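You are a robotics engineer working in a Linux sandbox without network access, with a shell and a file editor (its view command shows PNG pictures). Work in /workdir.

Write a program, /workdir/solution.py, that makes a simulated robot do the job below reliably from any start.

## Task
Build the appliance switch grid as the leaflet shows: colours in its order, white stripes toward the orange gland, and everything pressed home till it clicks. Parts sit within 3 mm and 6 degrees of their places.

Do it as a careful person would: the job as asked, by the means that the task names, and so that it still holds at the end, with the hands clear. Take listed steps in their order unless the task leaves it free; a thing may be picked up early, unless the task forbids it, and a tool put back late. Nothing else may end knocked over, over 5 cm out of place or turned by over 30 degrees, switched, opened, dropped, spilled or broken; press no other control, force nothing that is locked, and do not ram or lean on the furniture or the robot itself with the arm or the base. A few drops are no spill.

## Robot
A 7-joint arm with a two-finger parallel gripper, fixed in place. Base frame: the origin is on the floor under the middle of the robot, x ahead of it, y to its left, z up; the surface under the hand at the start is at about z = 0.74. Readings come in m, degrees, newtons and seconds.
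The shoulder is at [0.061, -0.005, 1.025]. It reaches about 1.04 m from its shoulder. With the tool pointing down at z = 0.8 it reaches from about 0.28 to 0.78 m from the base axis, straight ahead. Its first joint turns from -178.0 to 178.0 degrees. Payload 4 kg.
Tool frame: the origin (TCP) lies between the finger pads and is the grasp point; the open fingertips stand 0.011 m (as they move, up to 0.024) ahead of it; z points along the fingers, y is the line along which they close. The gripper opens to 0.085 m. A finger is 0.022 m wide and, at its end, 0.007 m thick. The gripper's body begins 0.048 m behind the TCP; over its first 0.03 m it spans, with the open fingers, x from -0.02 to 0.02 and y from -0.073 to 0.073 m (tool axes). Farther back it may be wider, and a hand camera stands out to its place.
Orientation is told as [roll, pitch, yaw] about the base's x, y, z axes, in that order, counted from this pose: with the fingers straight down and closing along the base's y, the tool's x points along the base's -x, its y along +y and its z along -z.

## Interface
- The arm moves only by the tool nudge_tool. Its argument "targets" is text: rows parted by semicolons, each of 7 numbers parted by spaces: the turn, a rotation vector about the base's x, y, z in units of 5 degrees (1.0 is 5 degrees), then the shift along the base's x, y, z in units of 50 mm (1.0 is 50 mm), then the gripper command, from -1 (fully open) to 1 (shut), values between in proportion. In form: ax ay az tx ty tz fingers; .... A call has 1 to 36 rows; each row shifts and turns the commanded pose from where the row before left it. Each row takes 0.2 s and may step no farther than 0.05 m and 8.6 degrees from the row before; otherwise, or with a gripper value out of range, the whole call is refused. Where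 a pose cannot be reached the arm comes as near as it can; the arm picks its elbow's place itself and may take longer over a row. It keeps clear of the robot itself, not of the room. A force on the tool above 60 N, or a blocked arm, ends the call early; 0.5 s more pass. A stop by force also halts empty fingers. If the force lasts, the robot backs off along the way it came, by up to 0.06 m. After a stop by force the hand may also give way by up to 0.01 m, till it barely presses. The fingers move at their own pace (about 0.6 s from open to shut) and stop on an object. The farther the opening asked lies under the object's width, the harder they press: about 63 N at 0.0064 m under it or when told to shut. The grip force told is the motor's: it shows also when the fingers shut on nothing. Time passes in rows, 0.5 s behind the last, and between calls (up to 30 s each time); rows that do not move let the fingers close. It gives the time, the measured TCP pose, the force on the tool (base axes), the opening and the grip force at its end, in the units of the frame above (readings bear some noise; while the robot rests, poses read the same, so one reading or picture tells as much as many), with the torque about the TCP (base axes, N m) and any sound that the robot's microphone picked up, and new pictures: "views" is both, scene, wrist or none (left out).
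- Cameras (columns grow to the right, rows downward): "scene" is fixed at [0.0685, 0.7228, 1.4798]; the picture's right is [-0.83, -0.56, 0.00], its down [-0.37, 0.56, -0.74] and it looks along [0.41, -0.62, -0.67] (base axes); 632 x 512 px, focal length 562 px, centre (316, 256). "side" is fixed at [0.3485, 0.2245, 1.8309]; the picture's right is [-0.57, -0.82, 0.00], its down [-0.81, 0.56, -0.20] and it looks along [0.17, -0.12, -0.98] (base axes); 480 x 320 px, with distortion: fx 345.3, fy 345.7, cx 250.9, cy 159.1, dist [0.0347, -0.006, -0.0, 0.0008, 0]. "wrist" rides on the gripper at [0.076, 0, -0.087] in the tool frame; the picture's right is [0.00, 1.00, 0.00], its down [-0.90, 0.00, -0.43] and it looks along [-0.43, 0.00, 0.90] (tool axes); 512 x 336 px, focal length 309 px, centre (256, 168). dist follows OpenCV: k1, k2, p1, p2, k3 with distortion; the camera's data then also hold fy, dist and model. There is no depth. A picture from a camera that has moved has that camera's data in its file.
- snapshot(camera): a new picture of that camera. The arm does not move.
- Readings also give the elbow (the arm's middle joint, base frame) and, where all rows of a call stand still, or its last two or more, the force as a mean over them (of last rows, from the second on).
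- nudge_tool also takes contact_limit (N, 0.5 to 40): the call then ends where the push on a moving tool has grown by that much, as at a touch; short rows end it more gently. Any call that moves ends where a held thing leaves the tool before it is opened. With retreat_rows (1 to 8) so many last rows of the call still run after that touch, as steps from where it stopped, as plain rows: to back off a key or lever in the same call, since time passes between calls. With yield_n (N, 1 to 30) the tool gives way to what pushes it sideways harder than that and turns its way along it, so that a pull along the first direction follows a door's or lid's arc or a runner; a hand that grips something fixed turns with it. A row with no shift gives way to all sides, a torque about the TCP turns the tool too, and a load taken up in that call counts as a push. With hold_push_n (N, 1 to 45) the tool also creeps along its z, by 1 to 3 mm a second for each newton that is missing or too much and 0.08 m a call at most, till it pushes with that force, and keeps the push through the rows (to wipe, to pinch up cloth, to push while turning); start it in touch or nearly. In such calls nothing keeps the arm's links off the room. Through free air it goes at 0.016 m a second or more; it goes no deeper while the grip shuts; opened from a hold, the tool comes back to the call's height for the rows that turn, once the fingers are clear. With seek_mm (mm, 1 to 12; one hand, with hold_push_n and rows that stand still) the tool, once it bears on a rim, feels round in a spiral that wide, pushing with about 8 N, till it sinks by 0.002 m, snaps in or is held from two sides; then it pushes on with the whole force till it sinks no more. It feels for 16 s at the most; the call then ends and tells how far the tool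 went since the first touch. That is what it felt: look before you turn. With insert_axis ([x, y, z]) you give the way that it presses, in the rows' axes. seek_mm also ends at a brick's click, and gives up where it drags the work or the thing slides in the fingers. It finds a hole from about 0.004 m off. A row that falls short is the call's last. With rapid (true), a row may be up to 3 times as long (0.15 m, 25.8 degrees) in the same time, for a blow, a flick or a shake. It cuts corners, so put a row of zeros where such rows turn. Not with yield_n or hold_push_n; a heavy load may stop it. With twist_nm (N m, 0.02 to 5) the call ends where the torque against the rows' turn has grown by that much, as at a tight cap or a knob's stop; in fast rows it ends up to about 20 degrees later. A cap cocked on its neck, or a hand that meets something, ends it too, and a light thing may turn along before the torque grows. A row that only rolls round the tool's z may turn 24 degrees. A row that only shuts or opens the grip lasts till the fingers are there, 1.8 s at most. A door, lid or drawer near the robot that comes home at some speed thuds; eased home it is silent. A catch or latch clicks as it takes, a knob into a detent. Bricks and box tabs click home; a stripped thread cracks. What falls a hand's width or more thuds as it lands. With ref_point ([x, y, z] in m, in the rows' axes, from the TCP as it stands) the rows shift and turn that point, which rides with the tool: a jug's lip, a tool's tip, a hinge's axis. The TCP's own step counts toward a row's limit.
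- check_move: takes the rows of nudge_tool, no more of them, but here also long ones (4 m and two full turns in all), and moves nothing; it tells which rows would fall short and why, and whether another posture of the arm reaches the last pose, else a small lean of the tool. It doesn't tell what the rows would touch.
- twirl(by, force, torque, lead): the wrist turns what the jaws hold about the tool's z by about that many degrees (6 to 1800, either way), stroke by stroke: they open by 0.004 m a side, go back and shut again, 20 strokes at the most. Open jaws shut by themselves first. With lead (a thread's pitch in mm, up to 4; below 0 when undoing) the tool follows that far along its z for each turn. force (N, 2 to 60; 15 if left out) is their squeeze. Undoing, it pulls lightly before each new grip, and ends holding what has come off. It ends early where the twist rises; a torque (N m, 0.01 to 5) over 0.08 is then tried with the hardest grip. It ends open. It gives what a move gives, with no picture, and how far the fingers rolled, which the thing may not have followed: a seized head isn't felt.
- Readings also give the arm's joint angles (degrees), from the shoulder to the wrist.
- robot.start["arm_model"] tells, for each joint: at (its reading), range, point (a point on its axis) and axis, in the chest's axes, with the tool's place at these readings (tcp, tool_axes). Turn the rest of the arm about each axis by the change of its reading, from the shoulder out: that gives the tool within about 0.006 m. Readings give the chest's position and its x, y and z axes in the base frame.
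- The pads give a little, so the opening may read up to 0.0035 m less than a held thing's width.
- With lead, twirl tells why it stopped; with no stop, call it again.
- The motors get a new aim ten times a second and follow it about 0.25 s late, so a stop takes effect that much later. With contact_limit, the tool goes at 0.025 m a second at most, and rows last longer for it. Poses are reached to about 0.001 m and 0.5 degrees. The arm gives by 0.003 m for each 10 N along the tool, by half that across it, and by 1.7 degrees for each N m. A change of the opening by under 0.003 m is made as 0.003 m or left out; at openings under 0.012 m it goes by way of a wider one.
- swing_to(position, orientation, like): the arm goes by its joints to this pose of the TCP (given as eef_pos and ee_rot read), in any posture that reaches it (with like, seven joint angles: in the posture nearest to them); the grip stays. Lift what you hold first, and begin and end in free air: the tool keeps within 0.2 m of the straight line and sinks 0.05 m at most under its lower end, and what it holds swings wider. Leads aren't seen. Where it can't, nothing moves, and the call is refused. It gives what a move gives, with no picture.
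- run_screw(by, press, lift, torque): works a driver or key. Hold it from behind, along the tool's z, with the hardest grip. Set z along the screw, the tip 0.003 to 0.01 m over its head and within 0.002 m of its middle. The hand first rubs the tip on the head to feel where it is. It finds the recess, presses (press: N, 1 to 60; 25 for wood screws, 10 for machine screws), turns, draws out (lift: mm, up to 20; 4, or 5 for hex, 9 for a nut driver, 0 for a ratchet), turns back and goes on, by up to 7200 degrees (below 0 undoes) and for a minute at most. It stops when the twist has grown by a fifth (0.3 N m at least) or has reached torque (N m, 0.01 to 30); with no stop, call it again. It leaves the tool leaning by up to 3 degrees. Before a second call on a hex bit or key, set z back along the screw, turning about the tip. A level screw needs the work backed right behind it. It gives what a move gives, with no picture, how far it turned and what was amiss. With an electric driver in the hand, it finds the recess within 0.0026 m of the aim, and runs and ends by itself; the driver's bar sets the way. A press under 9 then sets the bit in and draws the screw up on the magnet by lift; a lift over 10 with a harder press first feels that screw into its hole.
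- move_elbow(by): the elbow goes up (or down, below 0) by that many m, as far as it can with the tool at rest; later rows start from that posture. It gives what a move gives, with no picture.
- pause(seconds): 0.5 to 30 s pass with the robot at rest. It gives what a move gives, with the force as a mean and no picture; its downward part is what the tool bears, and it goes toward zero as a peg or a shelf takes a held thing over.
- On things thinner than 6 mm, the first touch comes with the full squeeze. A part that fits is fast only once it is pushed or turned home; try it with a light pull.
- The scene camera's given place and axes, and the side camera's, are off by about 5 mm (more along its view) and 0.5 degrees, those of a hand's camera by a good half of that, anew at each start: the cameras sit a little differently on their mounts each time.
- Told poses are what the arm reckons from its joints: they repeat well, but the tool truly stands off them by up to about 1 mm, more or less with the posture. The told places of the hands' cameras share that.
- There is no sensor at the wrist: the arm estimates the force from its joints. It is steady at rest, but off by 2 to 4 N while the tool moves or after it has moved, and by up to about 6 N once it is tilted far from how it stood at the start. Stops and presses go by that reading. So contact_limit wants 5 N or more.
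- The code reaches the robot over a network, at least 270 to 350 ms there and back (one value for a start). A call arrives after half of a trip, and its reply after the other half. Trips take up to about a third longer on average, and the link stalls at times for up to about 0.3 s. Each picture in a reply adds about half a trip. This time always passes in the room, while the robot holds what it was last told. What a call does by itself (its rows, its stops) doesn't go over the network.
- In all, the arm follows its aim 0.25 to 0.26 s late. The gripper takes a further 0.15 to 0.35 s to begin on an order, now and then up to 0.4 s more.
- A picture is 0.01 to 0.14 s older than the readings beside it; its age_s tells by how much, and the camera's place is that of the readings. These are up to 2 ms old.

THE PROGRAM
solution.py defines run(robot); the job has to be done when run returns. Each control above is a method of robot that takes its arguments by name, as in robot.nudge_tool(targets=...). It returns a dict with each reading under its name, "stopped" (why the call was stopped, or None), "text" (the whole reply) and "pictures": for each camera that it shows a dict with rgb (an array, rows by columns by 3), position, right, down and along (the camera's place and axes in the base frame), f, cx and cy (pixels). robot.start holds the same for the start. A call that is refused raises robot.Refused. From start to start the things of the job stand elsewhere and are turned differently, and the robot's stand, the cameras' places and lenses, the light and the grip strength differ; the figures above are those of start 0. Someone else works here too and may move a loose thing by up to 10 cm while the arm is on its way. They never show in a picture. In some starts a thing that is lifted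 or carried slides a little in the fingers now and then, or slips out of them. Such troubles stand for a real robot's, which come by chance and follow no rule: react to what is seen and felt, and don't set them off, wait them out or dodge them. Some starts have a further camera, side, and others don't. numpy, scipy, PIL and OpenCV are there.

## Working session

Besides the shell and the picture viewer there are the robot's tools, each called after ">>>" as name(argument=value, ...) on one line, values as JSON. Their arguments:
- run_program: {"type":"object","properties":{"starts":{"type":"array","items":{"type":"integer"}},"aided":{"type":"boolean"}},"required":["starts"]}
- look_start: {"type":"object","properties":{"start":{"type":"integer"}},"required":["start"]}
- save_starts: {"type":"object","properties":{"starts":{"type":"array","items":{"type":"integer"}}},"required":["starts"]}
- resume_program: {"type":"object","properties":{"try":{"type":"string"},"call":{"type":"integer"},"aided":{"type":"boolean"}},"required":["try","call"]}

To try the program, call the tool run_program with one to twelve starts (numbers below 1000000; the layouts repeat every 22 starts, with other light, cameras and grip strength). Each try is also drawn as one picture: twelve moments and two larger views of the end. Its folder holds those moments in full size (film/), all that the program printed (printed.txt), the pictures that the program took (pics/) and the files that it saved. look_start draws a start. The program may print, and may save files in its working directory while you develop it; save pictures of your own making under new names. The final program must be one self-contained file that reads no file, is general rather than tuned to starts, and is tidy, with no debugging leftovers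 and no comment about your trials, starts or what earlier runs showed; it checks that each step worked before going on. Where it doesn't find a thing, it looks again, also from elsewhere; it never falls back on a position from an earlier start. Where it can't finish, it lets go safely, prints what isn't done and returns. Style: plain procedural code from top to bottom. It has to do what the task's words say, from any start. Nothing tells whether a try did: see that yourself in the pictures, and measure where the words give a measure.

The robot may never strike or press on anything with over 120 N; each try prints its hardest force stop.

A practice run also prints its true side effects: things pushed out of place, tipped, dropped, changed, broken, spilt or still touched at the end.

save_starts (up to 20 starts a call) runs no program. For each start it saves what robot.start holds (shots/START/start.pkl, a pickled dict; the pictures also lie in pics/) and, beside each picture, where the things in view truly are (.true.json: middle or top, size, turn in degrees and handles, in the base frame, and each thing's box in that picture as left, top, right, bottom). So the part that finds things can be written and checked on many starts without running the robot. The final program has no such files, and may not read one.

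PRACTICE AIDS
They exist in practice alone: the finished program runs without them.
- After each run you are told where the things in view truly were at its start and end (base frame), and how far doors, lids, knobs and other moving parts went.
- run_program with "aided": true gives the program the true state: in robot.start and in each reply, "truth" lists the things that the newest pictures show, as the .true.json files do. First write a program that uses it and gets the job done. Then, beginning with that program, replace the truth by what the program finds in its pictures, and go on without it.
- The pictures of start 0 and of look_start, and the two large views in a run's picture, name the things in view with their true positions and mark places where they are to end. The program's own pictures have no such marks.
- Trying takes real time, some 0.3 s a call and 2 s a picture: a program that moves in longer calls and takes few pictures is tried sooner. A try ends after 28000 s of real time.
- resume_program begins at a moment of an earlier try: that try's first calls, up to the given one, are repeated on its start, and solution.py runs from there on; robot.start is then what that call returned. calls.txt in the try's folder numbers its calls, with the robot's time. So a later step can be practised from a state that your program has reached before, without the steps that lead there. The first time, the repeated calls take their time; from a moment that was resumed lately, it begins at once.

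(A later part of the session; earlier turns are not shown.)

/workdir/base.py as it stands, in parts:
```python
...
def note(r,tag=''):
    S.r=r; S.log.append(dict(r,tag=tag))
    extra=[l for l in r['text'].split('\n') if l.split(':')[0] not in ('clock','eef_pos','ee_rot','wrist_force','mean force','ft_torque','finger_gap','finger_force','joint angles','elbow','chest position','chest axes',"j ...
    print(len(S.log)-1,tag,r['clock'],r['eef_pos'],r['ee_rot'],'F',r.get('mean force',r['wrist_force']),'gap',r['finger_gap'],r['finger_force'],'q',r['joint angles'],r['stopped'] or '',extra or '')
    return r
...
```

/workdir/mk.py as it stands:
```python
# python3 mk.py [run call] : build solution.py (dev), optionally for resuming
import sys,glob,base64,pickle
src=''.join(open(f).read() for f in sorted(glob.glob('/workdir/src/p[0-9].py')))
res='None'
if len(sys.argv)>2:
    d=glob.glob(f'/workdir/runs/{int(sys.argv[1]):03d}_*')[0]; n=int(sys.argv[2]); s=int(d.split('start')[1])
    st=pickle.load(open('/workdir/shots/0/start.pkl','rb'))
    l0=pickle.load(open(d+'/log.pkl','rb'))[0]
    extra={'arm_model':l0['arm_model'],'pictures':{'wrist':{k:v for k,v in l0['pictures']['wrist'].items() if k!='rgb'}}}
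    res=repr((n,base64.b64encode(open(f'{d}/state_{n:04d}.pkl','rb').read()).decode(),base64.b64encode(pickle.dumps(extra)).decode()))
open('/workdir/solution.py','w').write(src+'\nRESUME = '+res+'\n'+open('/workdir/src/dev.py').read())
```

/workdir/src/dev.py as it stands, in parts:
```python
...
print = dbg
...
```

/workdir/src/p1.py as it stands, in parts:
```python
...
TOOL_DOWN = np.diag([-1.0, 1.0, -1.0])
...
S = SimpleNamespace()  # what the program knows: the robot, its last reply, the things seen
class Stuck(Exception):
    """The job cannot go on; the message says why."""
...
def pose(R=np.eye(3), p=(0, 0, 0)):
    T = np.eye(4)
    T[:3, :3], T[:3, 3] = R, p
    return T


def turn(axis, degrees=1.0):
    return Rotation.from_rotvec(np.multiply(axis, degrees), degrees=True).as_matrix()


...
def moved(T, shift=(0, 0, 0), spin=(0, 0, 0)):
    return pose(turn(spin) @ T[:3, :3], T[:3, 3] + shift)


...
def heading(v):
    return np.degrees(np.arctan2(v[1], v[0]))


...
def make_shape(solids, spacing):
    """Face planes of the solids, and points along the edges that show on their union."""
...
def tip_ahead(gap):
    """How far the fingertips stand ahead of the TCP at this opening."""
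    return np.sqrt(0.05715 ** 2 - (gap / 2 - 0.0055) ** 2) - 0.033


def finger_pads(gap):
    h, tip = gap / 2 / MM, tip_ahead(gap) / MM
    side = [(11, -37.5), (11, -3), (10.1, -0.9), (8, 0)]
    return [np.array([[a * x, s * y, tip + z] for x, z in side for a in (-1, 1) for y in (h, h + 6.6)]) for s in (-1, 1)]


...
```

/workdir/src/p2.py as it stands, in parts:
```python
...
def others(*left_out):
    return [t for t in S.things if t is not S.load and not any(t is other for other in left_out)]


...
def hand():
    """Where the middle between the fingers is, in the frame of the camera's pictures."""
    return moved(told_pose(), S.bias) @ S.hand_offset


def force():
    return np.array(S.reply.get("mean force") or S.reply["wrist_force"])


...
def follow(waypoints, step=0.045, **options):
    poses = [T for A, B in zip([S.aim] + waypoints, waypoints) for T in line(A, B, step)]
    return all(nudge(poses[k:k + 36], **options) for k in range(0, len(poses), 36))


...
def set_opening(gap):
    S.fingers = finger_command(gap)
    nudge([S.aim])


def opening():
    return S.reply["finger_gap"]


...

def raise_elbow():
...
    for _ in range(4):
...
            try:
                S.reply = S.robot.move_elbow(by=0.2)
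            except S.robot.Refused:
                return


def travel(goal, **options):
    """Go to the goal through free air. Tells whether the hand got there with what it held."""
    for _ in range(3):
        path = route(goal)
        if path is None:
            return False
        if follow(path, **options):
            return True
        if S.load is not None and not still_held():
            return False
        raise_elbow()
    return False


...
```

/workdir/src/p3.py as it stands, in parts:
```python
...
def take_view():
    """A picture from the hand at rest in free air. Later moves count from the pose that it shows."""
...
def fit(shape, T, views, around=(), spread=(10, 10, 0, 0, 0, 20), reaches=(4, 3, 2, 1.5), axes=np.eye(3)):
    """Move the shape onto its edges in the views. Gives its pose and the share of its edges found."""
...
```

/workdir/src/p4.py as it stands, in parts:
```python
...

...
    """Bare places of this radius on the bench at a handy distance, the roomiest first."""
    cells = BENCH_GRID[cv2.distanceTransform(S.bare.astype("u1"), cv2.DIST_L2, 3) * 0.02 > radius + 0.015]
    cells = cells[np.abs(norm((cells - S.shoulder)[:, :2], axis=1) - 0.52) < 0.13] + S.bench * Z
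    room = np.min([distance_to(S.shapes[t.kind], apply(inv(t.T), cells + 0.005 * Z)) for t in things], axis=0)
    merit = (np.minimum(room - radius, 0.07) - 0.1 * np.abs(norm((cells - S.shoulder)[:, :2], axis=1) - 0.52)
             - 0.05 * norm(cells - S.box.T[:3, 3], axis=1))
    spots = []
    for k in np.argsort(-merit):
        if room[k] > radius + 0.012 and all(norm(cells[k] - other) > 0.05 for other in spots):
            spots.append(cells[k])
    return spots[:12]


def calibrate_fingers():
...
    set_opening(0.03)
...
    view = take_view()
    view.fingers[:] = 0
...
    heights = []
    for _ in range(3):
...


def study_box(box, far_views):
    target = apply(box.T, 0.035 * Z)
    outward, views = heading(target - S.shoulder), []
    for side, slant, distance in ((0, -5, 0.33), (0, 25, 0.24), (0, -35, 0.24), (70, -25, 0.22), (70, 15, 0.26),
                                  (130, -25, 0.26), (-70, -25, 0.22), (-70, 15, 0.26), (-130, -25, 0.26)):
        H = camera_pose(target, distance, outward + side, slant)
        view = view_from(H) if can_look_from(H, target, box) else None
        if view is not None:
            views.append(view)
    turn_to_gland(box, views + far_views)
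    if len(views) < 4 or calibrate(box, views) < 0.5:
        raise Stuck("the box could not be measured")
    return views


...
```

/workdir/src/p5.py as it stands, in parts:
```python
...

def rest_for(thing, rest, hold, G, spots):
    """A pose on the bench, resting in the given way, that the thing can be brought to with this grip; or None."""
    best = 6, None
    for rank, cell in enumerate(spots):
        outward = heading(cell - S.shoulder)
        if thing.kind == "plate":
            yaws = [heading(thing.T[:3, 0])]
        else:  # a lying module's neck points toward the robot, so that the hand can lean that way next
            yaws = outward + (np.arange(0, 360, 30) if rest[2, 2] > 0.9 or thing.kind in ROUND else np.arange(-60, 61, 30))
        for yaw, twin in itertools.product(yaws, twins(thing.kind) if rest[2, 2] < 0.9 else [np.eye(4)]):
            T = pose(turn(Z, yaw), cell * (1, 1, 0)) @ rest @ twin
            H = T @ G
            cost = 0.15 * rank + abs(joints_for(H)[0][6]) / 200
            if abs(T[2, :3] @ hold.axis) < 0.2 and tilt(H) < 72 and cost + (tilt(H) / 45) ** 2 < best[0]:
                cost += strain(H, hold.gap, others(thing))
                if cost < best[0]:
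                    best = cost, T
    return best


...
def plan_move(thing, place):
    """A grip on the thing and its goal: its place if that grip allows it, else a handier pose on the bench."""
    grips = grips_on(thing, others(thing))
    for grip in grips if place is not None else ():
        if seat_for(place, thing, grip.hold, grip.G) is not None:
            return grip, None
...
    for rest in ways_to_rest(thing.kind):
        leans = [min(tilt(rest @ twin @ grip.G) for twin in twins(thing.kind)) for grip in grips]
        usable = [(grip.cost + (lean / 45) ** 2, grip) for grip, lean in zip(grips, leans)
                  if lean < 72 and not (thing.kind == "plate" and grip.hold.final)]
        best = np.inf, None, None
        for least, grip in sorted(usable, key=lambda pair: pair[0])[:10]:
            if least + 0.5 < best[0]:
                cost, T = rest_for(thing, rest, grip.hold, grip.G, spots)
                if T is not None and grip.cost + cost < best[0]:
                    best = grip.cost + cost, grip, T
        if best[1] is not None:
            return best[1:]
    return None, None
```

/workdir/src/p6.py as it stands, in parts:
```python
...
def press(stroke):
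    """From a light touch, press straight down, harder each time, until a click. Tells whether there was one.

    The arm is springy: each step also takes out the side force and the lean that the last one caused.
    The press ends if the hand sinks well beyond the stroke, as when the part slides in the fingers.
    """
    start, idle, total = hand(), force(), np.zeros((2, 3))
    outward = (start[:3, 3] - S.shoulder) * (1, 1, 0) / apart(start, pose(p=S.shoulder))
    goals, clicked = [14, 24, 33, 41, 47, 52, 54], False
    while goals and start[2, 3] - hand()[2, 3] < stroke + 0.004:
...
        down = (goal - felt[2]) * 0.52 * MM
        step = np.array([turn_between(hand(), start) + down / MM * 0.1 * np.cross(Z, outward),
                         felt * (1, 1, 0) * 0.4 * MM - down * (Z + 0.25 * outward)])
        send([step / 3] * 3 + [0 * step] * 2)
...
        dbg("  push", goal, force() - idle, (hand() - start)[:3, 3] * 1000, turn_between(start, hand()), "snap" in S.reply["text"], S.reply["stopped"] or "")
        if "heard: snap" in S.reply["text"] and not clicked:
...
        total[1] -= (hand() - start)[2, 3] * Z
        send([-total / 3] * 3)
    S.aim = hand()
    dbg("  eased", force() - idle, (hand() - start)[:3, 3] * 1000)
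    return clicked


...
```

```bash
cd /workdir && cat runs/020*/out.txt
```

```text
[126] [27.8, 60.4, 44.1, 37.9, -38.5, 90.6, -93.1]
[127] [24.0, 58.5, 28.7, 37.5, -25.4, 87.8, -97.4] 294.4 [0.27 0.11 0.17] [ 0.03  0.03 -0.03] stops so far: 1
[128] [20.9, 57.8, 17.8, 37.1, -16.3, 86.6, -100.7] 295.9 [0.27 0.01 0.07] [ 0.03  0.03 -0.03] stops so far: 1
[134] 0 0.0 pads [-2.95  0.2   3.58] tips over bench 0.8382354449871787 [-1.1  0.3  1.9] 0.8392130092811367 [-2.5 -0.9  8.1]
[142] 0.026 0.0261 pads [ 0.15 -0.08  0.24] tips over bench 1.4399551337301864 [0.6 0.6 2.5] 1.3408933713741078 [-0.9 -0.9  8.8]
[149] 0.061 0.0612 pads [-0.03 -0.09  0.49] tips over bench 1.2536151281983265 [0.4 0.  1.2] 1.154593008529936 [-0.9 -1.   7.5]
[156] 0.085 0.0853 pads [ 0.04 -0.12  0.62] tips over bench 1.6595957660121563 [-0.7  0.4 -0.5] 1.4605736462833807 [-2.5 -1.   7. ]
[157] real time 39 in calls 34 pictures 6
```

```bash
cd /workdir && python3 - <<'EOF'
p='/workdir/src/p2.py'; s=open(p).read()
old=s[s.index('def raise_elbow('):s.index('def travel(')]
s=s.replace(old,'''def raise_elbow():
    """The elbow drifts sideways as the hand turns; bring it back up."""
    for _ in range(4):
        if abs(S.reply["joint angles"][2]) > 25:
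            try:
                S.reply = S.robot.move_elbow(by=0.2)
            except S.robot.Refused:
                return


''')
open(p,'w').write(s)
p='/workdir/src/p4.py'; s=open(p).read()
old=s[s.index('def calibrate_fingers('):s.index('def study_box(')]
s=s.replace(old,'''def calibrate_fingers():
    """Find where the fingers stand against the camera: sideways by sight, lengthwise by touching the bench."""
    set_opening(0.03)
    spots = free_spots(0.04, S.things)
    if not spots:
        raise Stuck("there is no free place on the bench")
    H = pose(turn(Z, heading(spots[0] - S.shoulder) + 180) @ TOOL_DOWN, spots[0] + tip_ahead(0.03) * Z)
    if not travel(moved(H, 0.012 * Z)):
        raise Stuck("the bench is out of reach")
    view = take_view()
    view.fingers[:] = 0
    seen, _ = fit(make_shape(finger_pads(view.gap), 1), view.hand, [view], (), (0.15, 1, 0.15, 0, 0, 0), axes=H[:3, :3])
    heights = []
    for _ in range(3):
        follow([moved(H, -0.005 * Z)], 0.003, contact_limit=6)
        heights.append(hand()[2, 3] - tip_ahead(opening()) - S.bench)
        follow([moved(H, 0.008 * Z)])
    S.hand_offset = pose(p=(0, (inv(view.hand) @ seen)[1, 3], np.clip(np.mean(heights), -0.003, 0.003)))
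    S.aim = S.aim @ S.hand_offset


''')
open(p,'w').write(s)
p='/workdir/src/p5.py'; s=open(p).read()
old=s[s.index('def free_spots('):s.index('def rest_for(')]
new=old.replace('def free_spots(thing):','def free_spots(radius, things):').replace('    radius = S.shapes[thing.kind].radius\n','').replace('for t in others(thing)]','for t in things]').replace('Bare places on the bench at','Bare places of this radius on the bench at')
s=s.replace(old,'').replace('spots = free_spots(thing)','spots = free_spots(S.shapes[thing.kind].radius, others(thing))')
open(p,'w').write(s)
p='/workdir/src/p4.py'; s=open(p).read()
s=s.replace('def calibrate_fingers(',new+'def calibrate_fingers(')
open(p,'w').write(s)
p='/workdir/src/p6.py'; s=open(p).read()
s=s.replace('''        goal, felt = goals.pop(0), force() - idle
''','''        goal, felt = goals.pop(0), (force() - idle) * total.any()
''')
s=s.replace('''        total += step
''','''        total = 0 * total if S.reply["stopped"] else total + step  # a stop takes the load off
''')
s=s.replace('''        if S.reply["stopped"]:
            break
        if "heard''','''        if "heard''')
s=s.replace('''    total[1] -= (hand() - start)[2, 3] * Z
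    if not S.reply["stopped"]:
''','''    if total.any():
        total[1] -= (hand() - start)[2, 3] * Z
''')
s=s.replace("goals, clicked = [min(goal + 3, 45)], True","goals, clicked = [min(goal, 40)], True")
open(p,'w').write(s)
EOF
sed -i "s/('clock','eef_pos'/('stops so far','clock','eef_pos'/" src/dev.py; python3 mk.py
```

```text
(no output)
```

>>> run_program(starts=[1])

```text
start 1: the program ran to its end; ended at 421 s after 191 calls; force stops 0; side effects: none; picture: runs/021_start1/film.png
truly, at the start (base frame, m): brown fuse middle [0.77, -0.083, 0.753], turned -90.0 degrees; brown fuse middle [0.77, -0.173, 0.753], turned -90.0 degrees; black fuse middle [0.77, -0.038, 0.753], turned -90.0 degrees; red fuse middle [0.77, -0.128, 0.753], turned -90.0 degrees; grid frame middle [0.476, 0.393, 0.745], turned 149.0 degrees; grid frame middle [0.645, 0.317, 0.745], turned -9.0 degrees; washer switch middle [0.556, -0.211, 0.752], turned -175.0 degrees; fridge switch middle [0.408, 0.007, 0.752], turned 99.0 degrees; hood switch middle [0.551, 0.125, 0.752], turned -11.0 degrees; hob switch middle [0.657, -0.308, 0.752], turned 115.0 degrees; fuse holder middle [0.704, 0.008, 0.752], turned -92.0 degrees; fuse holder middle [0.492, 0.03, 0.752], turned -25.0 degrees; fuse holder middle [0.786, 0.042, 0.752], turned 70.0 degrees; fuse holder middle [0.561, -0.06, 0.752], turned -1.0 degrees; fuse cap middle [0.858, 0.473, 0.748], turned -15.0 degrees; fuse cap middle [0.727, 0.389, 0.748], turned -175.0 degrees
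truly, at the end (base frame, m): brown fuse middle [0.77, -0.173, 0.753], turned -90.0 degrees; red fuse middle [0.77, -0.128, 0.753], turned -90.0 degrees; grid frame middle [0.7, 0.15, 0.791], turned 90.0 degrees; grid frame middle [0.64, 0.15, 0.791], turned -90.0 degrees; washer switch middle [0.7, 0.192, 0.793], turned -90.0 degrees; fridge switch middle [0.699, 0.164, 0.793], turned -90.0 degrees; hood switch middle [0.56, 0.119, 0.757], turned 2.0 degrees; hob switch middle [0.657, -0.308, 0.752], turned 115.0 degrees; fuse holder middle [0.641, -0.064, 0.752], turned -93.0 degrees; fuse holder middle [0.492, 0.03, 0.752], turned -25.0 degrees; fuse holder middle [0.786, 0.042, 0.752], turned 70.0 degrees; fuse holder middle [0.561, -0.06, 0.752], turned -1.0 degrees; fuse cap middle [0.858, 0.473, 0.748], turned -15.0 degrees; fuse cap middle [0.727, 0.389, 0.748], turned -175.0 degrees; fuse cap middle [0.551, 0.264, 0.748], turned 95.0 degrees; fuse cap middle [0.848, 0.578, 0.748], turned -109.0 degrees
```

```bash
cd /workdir; cat > sm.sh <<'EOF'
#!/bin/bash
# compact view of a run: sm.sh RUN [from-call]
python3 - "$@" <<'PY'
import sys,glob,re
d=glob.glob(f'/workdir/runs/{int(sys.argv[1]):03d}_*')[0]; lo=int(sys.argv[2]) if len(sys.argv)>2 else 0; hi=int(sys.argv[3]) if len(sys.argv)>3 else 9999
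out=[];n=0
for l in open(d+'/out.txt'):
    m=re.match(r'\[(\d+)\] (.*)',l.rstrip())
    if not m: out.append('\n'+l.rstrip()[:200]); continue
    n=int(m[1]); t=re.sub(r'\s+',' ',m[2]).replace('[ ','[').replace('array','').strip()
    if not lo<=n<=hi or t.startswith(('shift','eased','bo-mi','sight')): continue
    if t.startswith('push'):
        if 'True' in t or 'stop' in t: out.append(' |click@'+t.split()[1]+(' blocked' if 'stop' in t else ''))
        continue
    t=re.sub(r'(-?\d+\.\d{3,})',lambda k:'%.2f'%float(k[1]),t)
    if t.startswith(('load','seated')): t=re.sub(r'(-?\d+\.\d+)',lambda k:'%.1f'%float(k[1]),t)
    if t.startswith('miss'): t='gap '+t.split()[-1] if abs(float(re.findall(r'-?\d+\.\d*',t)[2]))<1.2 else t
    if t.startswith('gap'): continue
    out.append((f'\n[{n}] ' if not m[2].startswith(('  ','last','in rack')) else ' |')+t[:260])
print(''.join(out))
PY
EOF
chmod +x sm.sh; ./sm.sh 21
```

```text
[54] fuses [0.41 1.31 0.47 0.12] ['brown', 'red', 'brown', 'black']
[54] ['green', 'blue', 'yellow', 'red'] fix [1.21 0.46 1.31] [-0.09 -0.23 -0.03] hand [0. 0.13 1.42] mount [76.21 0.02 -86.68] bias [-0.33 -1.38 0.02] box [0.67 0.15 0.74] -0.03
[54] ===== 2 frame grey clock 132.1
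[57] grey frame [0.48 0.39 0.74] tilt 0 grip 61 0 0.03 final |last look 0.79 0.91 |load 0.6 [-0.6 -0.0 0.9] [-0.1 -0.0 0.1 ] |touch at 1.4 [-0.17 -0.09] |click@41 |seated 0.7 [0.5 -0.0 0.5] [0.1 -0.2 0.3]
[77] ===== 3 frame grey clock 173.2
[80] grey frame [0.64 0.32 0.74] tilt 0 grip 61 0 0.1 final |last look 0.8 0.92 |load 0.6 [-0.3 -0.1 1.1] [-0.0 0. -0.0] |touch at 0.8 [-0.16 -0.02] |click@24 |seated 0.7 [-0.0 0.0 0.6] [-0.0 0.8 0.1]
[97] ===== 4 switch green clock 208.6
[100] green switch [0.55 -0.21 0.75] tilt 85 grip 26 15 0.88 (([0.46, 0.34, 0.76]), 0, 70) |last look 0.78 0.82 |load 0.8 [-1.3 -0.1 0.9] [-0.0 -0.3 -0.1] |down at [0.09 0.27 -0.44]
[115] green switch [0.46 0.34 0.76] tilt 0 grip 26 0 0.18 final |last look 0.77 0.86 |load 0.8 [0.4 0.0 1.3] [0.1 0.6 -0.1] |stripe 1.14 0.78 |load 0.8 [0.3 -0.1 -0.3] [0.1 0.2 -0.0] |touch at 15.6 [0.63 -0.06] |click@41 |seated 0.8 [-0.3 -0.2 0.7] [-0.2 0.1 -0.4] |stripe 0.77
[137] ===== 5 switch blue clock 293.8
[140] blue switch [0.41 0.01 0.75] tilt 85 grip 26 15 0.92 (([0.46, 0.34, 0.76]), 0, 70) |last look 0.78 0.78 |load 0.4 [-0.6 -0.0 0.3] [-0.0 -1.0 -0. ] |down at [0.05 0.43 6.9 ]
[155] blue switch [0.46 0.34 0.76] tilt 0 grip 26 0 0.18 final |last look 0.81 0.8 |load 0.8 [-0.6 0.0 1.2] [0.1 0.7 0.0] |stripe 1.08 0.61 |load 0.7 [0.5 -0.1 -0.7] [0.0 0.1 0. ] |touch at 14.5 [0.55 -0.46] |click@41 |seated 0.7 [-0.5 -0.6 1.3] [-0.1 0.3 -0.3] |stripe 0.57
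[178] ===== 6 switch yellow clock 384.2
[181] yellow switch [0.55 0.12 0.75] tilt 85 grip 26 15 2.09 (([0.46, 0.34, 0.76]), 0, 70) |last look 0.77 0.94
[190] Stopped: holding.
[191] real time 414 in calls 380 pictures 46
```

```bash
cd /workdir && wc -l src/*.py && cat src/p1.py src/p2.py
```

```text
   59 src/dev.py
  186 src/p1.py
  198 src/p2.py
  401 src/p3.py
  237 src/p4.py
  162 src/p5.py
  366 src/p6.py
 1609 total
"""Build the appliance switch grid: frames, switches, fuse holders, fuses, caps, cover plate.

Parts are found by fitting their edges in the hand camera's pictures. Poses are 4 x 4
matrices in the base frame, in metres; the shapes of the parts are written in millimetres.
"""
import itertools
from types import SimpleNamespace

import cv2
import numpy as np
from numpy.linalg import inv, norm
from scipy.spatial import ConvexHull
from scipy.spatial.transform import Rotation

MM = 0.001
X, Y, Z = np.eye(3)
TOOL_DOWN = np.diag([-1.0, 1.0, -1.0])
FULL_OPENING = 0.085
APPROACH = 0.045  # the hand takes its last look from this far behind a grip
ROUND = ("fuse", "cap")

S = SimpleNamespace()  # what the program knows: the robot, its last reply, the things seen


class Stuck(Exception):
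    """The job cannot go on; the message says why."""


# ---------------------------------------------------------------- poses

def pose(R=np.eye(3), p=(0, 0, 0)):
    T = np.eye(4)
    T[:3, :3], T[:3, 3] = R, p
    return T


def turn(axis, degrees=1.0):
    return Rotation.from_rotvec(np.multiply(axis, degrees), degrees=True).as_matrix()


def turn_between(A, B):
    """Rotation vector, in degrees about the base's axes, that takes pose A to pose B."""
    return Rotation.from_matrix(B[:3, :3] @ A[:3, :3].T).as_rotvec(degrees=True)


def moved(T, shift=(0, 0, 0), spin=(0, 0, 0)):
    return pose(turn(spin) @ T[:3, :3], T[:3, 3] + shift)


def apply(T, points):
    return np.asarray(points) @ T[:3, :3].T + T[:3, 3]


def heading(v):
    return np.degrees(np.arctan2(v[1], v[0]))


def angle(a, b):
    return np.degrees(np.arctan2(norm(np.cross(a, b)), np.dot(a, b)))


def wrapped(degrees):
    return (degrees + 180) % 360 - 180


def apart(A, B):
    return norm(A[:2, 3] - B[:2, 3])


# ---------------------------------------------------------------- shapes: unions of convex solids

def block(xs, ys, zs):
    return np.array([[x, y, z] for x in xs for y in ys for z in zs], float)


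def stack(*levels):
    """A centred solid from (half x, half y, z) levels."""
    return np.vstack([block((-x, x), (-y, y), (z,)) for x, y, z in levels])


def lathe(*levels, at=(0, 0), sides=24):
    """A round solid from (radius, z) levels."""
    a = np.arange(sides) * 2 * np.pi / sides
    return np.vstack([np.c_[at[0] + r * np.cos(a), at[1] + r * np.sin(a), np.full(sides, z)] for r, z in levels])


def four_windows(half_length, half_window, ys, zs):
    """The bars and ends around a row of four windows."""
    ends = [-half_length] + [x + s * half_window for x in (-42, -14, 14, 42) for s in (-1, 1)] + [half_length]
    return [block(ends[k:k + 2], ys, zs) for k in range(0, 10, 2)]


def distance_to(shape, points):
    """How far points (in the shape's frame) lie outside it, or a little less; negative inside."""
    heights = points @ shape.planes[:, :3].T + shape.planes[:, 3]
    return np.maximum.reduceat(heights, shape.first, axis=1).min(axis=1)


def make_shape(solids, spacing):
    """Face planes of the solids, and points along the edges that show on their union."""
    solids = [solid * MM for solid in solids]
    planes, rows = [], []
    for solid in solids:
        hull = ConvexHull(solid)
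        planes.append(hull.equations[np.unique(hull.equations.round(5) + 0.0, axis=0, return_index=True)[1]])
        for face, corners in enumerate(hull.simplices):
            for k, other in enumerate(hull.neighbors[face]):
                n1, n2 = hull.equations[face, :3], hull.equations[other, :3]
                if other > face and n1 @ n2 < 0.9999:
                    a, b = solid[np.delete(corners, k)]
                    count = max(1, int(norm(b - a) / MM / spacing))
                    rows += [[a + (b - a) * (i + 0.5) / count, (b - a) / norm(b - a), n1, n2] for i in range(count)]
    corners = np.vstack(solids)
    shape = SimpleNamespace(solids=solids, corners=corners, planes=np.vstack(planes),
                            first=np.cumsum([0] + [len(p) for p in planes[:-1]]),
                            middle=(corners.min(0) + corners.max(0)) / 2, radius=norm(np.ptp(corners, axis=0)) / 2)
    points, along, n1, n2 = np.array(rows).transpose(1, 0, 2)
    cos = (n1 * n2).sum(1, keepdims=True)
    a, b = [(u - cos * v) / np.maximum(1 - cos ** 2, 0.3) * 0.1 * MM for u, v in ((n1, n2), (n2, n1))]
    shows = sum(distance_to(shape, points + probe) < 0 for probe in (a - b, b - a, a + b)) % 2 == 0
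    shape.points, shape.along, shape.n1, shape.n2 = points[shows], along[shows], n1[shows], n2[shows]
    shape.sharp = cos[shows, 0] < 0.9
    return shape


def make_shapes():
    """The kit. The box's gland points along its x; a row of modules runs along a frame's x."""
    both = (-1, 1)
    box = [stack((95, 95, 0), (95, 95, 12)), stack((69.5, 69.5, 12), (69.5, 69.5, 15)),
           lathe((10, 72.5), (10, 93), at=(30, 0), sides=16)[:, ::-1]]
    frame = four_windows(56.7, 11.5, (-21.75, 21.75), (0, 10))
    plate = [stack((73.5, 16, 13), (73.5, 16, 16))]
    flanges = []
    for s in both:
        box += [block((s * 69.5, s * 72.5), (-72.5, 72.5), (12, 51.8)),
                block((-69.5, 69.5), (s * 69.5, s * 72.5), (12, 51.8)),
                block((-69.5, 69.5), (s * 54.9, s * 69.5), (12, 46))]
        box += [lathe((2.4, 46), (2.4, 54), (1.3, 55.5), at=(s * 30, t * 60), sides=12) for t in both]
        box += [lathe((3.8, 12), (3.8, 13), at=(s * 84, t * 84), sides=12) for t in both]
        frame += [block((-66, 66), (s * 21.75, s * 27), (0, 10)), block((s * 63.3, s * 66), (-21.75, 21.75), (0, 10))]
        frame += [block((s * 56.7, s * 63.3), (t * 3.4, t * 21.75), (0, 10)) for t in both]
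        plate += four_windows(73.5, 11.35, (s * 16, s * 44), (13, 16))
        plate += [block((-73.5, 73.5), (s * 44, s * 73.5), (13, 16)),
                  block((s * 70.5, s * 73.5), (-73.5, 73.5), (0, 13)),
                  block((-70.5, 70.5), (s * 70.5, s * 73.5), (0, 13))]
        flanges.append(block((-12.5, 12.5), (s * 13, s * 24.9), (0, 3)))
    body = stack((8.8, 19, -24), (10.75, 21, -22), (10.75, 21, 0))
    switch = [body, *flanges, stack((10.75, 13, 0), (10.75, 13, 12.3), (9.5, 11.8, 13.5)),
              stack((8.25, 9.25, 13), (8.25, 9.25, 15.7))]
    holder = [body, *flanges, stack((10.3, 12.9, 0), (10.3, 12.9, 13.5)), lathe((3.6, 13.2), (3.6, 13.65), sides=12)]
    rack = [stack((90, 14, 0), (90, 14, 9.5))] + [lathe((3.8, 9), (3.8, 10.3), at=(s * 83, 0), sides=12) for s in both]
    return dict(box=make_shape(box, 4), frame=make_shape(frame, 3), plate=make_shape(plate, 4),
                switch=make_shape(switch, 1.5), holder=make_shape(holder, 1.5), rack=make_shape(rack, 3),
                fuse=make_shape([lathe((3.1, 0), (3.1, 25.3))], 1.5),
                cap=make_shape([lathe((8.3, 0), (8.3, 14.3), (7.4, 15.4))], 1.5),
                stand=make_shape([block((-90, 90), (s * 29, s * 41), (0, 24.5)) for s in both], 8),
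                leaflet=make_shape([block((-212, 212), (0, 305), (-2, 0))], 8))


def tip_ahead(gap):
    """How far the fingertips stand ahead of the TCP at this opening."""
    return np.sqrt(0.05715 ** 2 - (gap / 2 - 0.0055) ** 2) - 0.033


def finger_pads(gap):
    h, tip = gap / 2 / MM, tip_ahead(gap) / MM
    side = [(11, -37.5), (11, -3), (10.1, -0.9), (8, 0)]
    return [np.array([[a * x, s * y, tip + z] for x, z in side for a in (-1, 1) for y in (h, h + 6.6)]) for s in (-1, 1)]


def finger_links(gap):
    h, tip = gap / 2 / MM, tip_ahead(gap) / MM
    solids = []
    for s in (-1, 1):
        solids += [np.vstack([block((-7, 7), (s * (h + 6), s * (h + out)), (tip - back,))
                              for out, back in ((10.5, 4.5), (14, 11), (15, 37))]),
                   np.vstack([block((-14, 14), (s * h, s * (h + 16)), (tip - 34,)),
                              block((-20, 20), (s * h, s * (h + 30)), (tip - 48,)),
                              block((-20, 20), (s * 5, s * (64 + h / 4.7)), (-52, -80))])]
    return solids


def hand_body():
    """Palm, wrist and the two cameras that stand out on the tool's +x side."""
    return [lathe((44, -78), (44, -150), (50, -170), (50, -340), sides=16),
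            block((30, 105), (-25, 25), (-125, -76)), block((30, 85), (-48, 48), (-200, -150))]


# ---------------------------------------------------------------- the arm's reach

def read_arm(start):
    model = start["arm_model"]
    points = np.array(model["point"])
    chest = pose(np.array(start["chest axes"]).T, start["chest position"])
    S.shoulder = apply(chest, [points[0, 0], points[0, 1], points[1, 2]])
    S.upper_arm, S.forearm = norm(points[3] - points[1]), norm(points[5] - points[3])
    S.wrist_length = norm(model["tcp"] - points[5])
    S.joint_range = np.array(model["range"], float)
    S.joint_range[4] = -130, 130  # stay on one side of the wrist's straight position
    S.joint_range[5, 0] = 5


def joints_for(T):
    """Joint angles that reach T with the elbow up, and the degrees to spare at the tightest joint."""
    wrist = T[:3, 3] - S.wrist_length * T[:3, 2] - S.shoulder
    a, b, c = S.upper_arm, S.forearm, norm(wrist)
    bend = np.arccos(np.clip((c * c - a * a - b * b) / (2 * a * b), -1, 1))
    lean = np.arctan2(norm(wrist[:2]), wrist[2]) - np.arctan2(b * np.sin(bend), a + b * np.cos(bend))
    q1, q2, q4 = heading(wrist), np.degrees(lean), np.degrees(bend)
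    R = (turn(Z, q1) @ turn(Y, q2 + q4)).T @ T[:3, :3]
    q = np.array([q1, q2, 0, q4, -heading(R[:, 2]), angle(R[:, 2], Z), heading([R[2, 0], R[2, 1]])])
    spare = np.minimum(q - S.joint_range[:, 0], S.joint_range[:, 1] - q)
    spare[3] = min(spare[3], q4 - 14)
    return q, spare.min()


def pose_at(q):
    upper = turn(Z, q[0]) @ turn(Y, q[1])
    fore = upper @ turn(Y, q[3])
    R = fore @ turn(Z, -q[4]) @ turn(Y, q[5]) @ turn(Z, 180 - q[6])
    return pose(R, S.shoulder + S.upper_arm * upper[:, 2] + S.forearm * fore[:, 2] + S.wrist_length * R[:, 2])


def spare_reach(*poses):
    return min(joints_for(T)[1] for T in poses)


# ---------------------------------------------------------------- room around the hand

def hand_points(gap):
    """Points on the hand at this opening, each with the room that it needs around it."""
    key = round(gap / MM / 2)
    if key not in S.hand_cache:
        gap = key * 2 * MM
        groups = [(finger_pads(gap), 4, 0), (finger_links(gap)[::2], 6, 0), (finger_links(gap)[1::2], 10, 3),
                  (hand_body(), 16, 8)]
        clouds = [(make_shape(solids, spacing).points, room) for solids, spacing, room in groups]
        S.hand_cache[key] = (np.vstack([c for c, _ in clouds]),
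                             np.concatenate([np.full(len(c), room * MM) for c, room in clouds]))
    return S.hand_cache[key]


def room_around(points, needed, things):
    room = np.full(len(points), 0.1)
    for thing in things:
        shape = S.shapes[thing.kind]
        local = apply(inv(thing.T), points)
        near = norm(local - shape.middle, axis=1) < shape.radius + 0.04
        if near.any():
            room[near] = np.minimum(room[near], distance_to(shape, local[near]))
    return (room - needed).min()


def hand_room(H, gap, things, load=None):
    """The room between the hand at H (with its load) and the things, and its height over the bench."""
    points, needed = hand_points(gap)
    if load is not None:
        extra = apply(load.held, S.shapes[load.kind].points[::4])
        points, needed = np.vstack([points, extra]), np.r_[needed, np.zeros(len(extra))]
    points = apply(H, points)
    return room_around(points, needed, things), (points[:, 2] - needed).min() - S.bench


def others(*left_out):
    return [t for t in S.things if t is not S.load and not any(t is other for other in left_out)]


# ---------------------------------------------------------------- moving

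def told_pose():
    R = Rotation.from_euler("xyz", S.reply["ee_rot"], degrees=True).as_matrix()
    return pose(R @ TOOL_DOWN, S.reply["eef_pos"])


def hand():
    """Where the middle between the fingers is, in the frame of the camera's pictures."""
    return moved(told_pose(), S.bias) @ S.hand_offset


def force():
    return np.array(S.reply.get("mean force") or S.reply["wrist_force"])


def line(A, B, step=0.045):
    shift, spin = B[:3, 3] - A[:3, 3], turn_between(A, B)
    count = int(max(norm(shift) / step, norm(spin) / 7.5)) + 1
    return [moved(A, shift * k / count, spin * k / count) for k in range(1, count + 1)]


def send(steps, **options):
    """Move the commanded pose by these (turn, shift) steps."""
    rows = [" ".join(f"{v:.5f}" for v in (*spin / 5, *shift / 0.05, S.fingers)) for spin, shift in steps]
    S.reply = S.robot.nudge_tool(targets=";".join(rows), **options)


def nudge(poses, **options):
    """Send the hand through the poses. Tells whether it got to the last one."""
    send([(turn_between(A, B), (B - A)[:3, 3]) for A, B in zip([S.aim] + poses, poses)], **options)
    last, now = poses[-1], hand()
    arrived = not S.reply["stopped"] and norm((now - last)[:3, 3]) < 0.004 and norm(turn_between(last, now)) < 2
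    S.aim = last if arrived else now
    return arrived


def follow(waypoints, step=0.045, **options):
    poses = [T for A, B in zip([S.aim] + waypoints, waypoints) for T in line(A, B, step)]
    return all(nudge(poses[k:k + 36], **options) for k in range(0, len(poses), 36))


def finger_command(gap):
    return float(np.clip(1 - 2 * gap / FULL_OPENING, -1, 1))


def set_opening(gap):
    S.fingers = finger_command(gap)
    nudge([S.aim])


def opening():
    return S.reply["finger_gap"]


def pulled_in(T, radius=0.56):
    out = (T[:3, 3] - S.shoulder) * (1, 1, 0)
    return moved(T, -out * max(0, 1 - radius / norm(out)))


def route(goal):
    """Waypoints to the goal along which the hand and its load stay clear, or None."""
    start, things = S.aim, others()
    ways = [[start, goal], [start, pulled_in(start), goal], [start, pulled_in(goal), goal],
            [start, pulled_in(start), pulled_in(goal), goal]]
    best = None
    for way in ways:
        qs = [joints_for(T)[0] for T in way]
        qs[0][6] = S.reply["joint angles"][6] + wrapped(qs[0][6] - S.reply["joint angles"][6])
        path = [start]
        for qa, qb, B in zip(qs, qs[1:], way[1:]):
            count = int(np.abs((qb - qa) * (2, 2, 0, 2, 1, 1, 1)).max() / 7) + 1
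            path += [pose_at(qa + (qb - qa) * k / count) for k in range(1, count)] + [B]
        heights = []
        for T in path:
            for rise in np.arange(0, 0.3, 0.01):
                room, height = hand_room(moved(T, rise * Z), opening(), things, S.load)
                if room > 0.015 and height > 0.044:
                    break
            heights.append(T[2, 3] + rise)
        heights = [max(heights[max(0, k - 1):k + 2]) for k in range(len(path))]
        rises = [h - T[2, 3] for T, h in zip(path, heights)]
        path = [moved(T, rise * Z) for T, rise in zip(path, rises)]
        cost = max(rises) + 0.02 * len(way) + any(joints_for(T)[0][3] < 8 for T in path)
        if best is None or cost < best[0]:
            best = cost, path + [goal]
        if cost < 0.15:
            break
    return best[1] if best[0] < 0.35 else None


def raise_elbow():
    """The elbow drifts sideways as the hand turns; bring it back up."""
    for _ in range(4):
        if abs(S.reply["joint angles"][2]) > 25:
            try:
                S.reply = S.robot.move_elbow(by=0.2)
            except S.robot.Refused:
                return


def travel(goal, **options):
    """Go to the goal through free air. Tells whether the hand got there with what it held."""
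    for _ in range(3):
        path = route(goal)
        if path is None:
            return False
        if follow(path, **options):
            return True
        if S.load is not None and not still_held():
            return False
        raise_elbow()
    return False


def still_held():
    return abs(opening() - S.load.width) < 0.004 and S.reply["finger_force"] > 5
```

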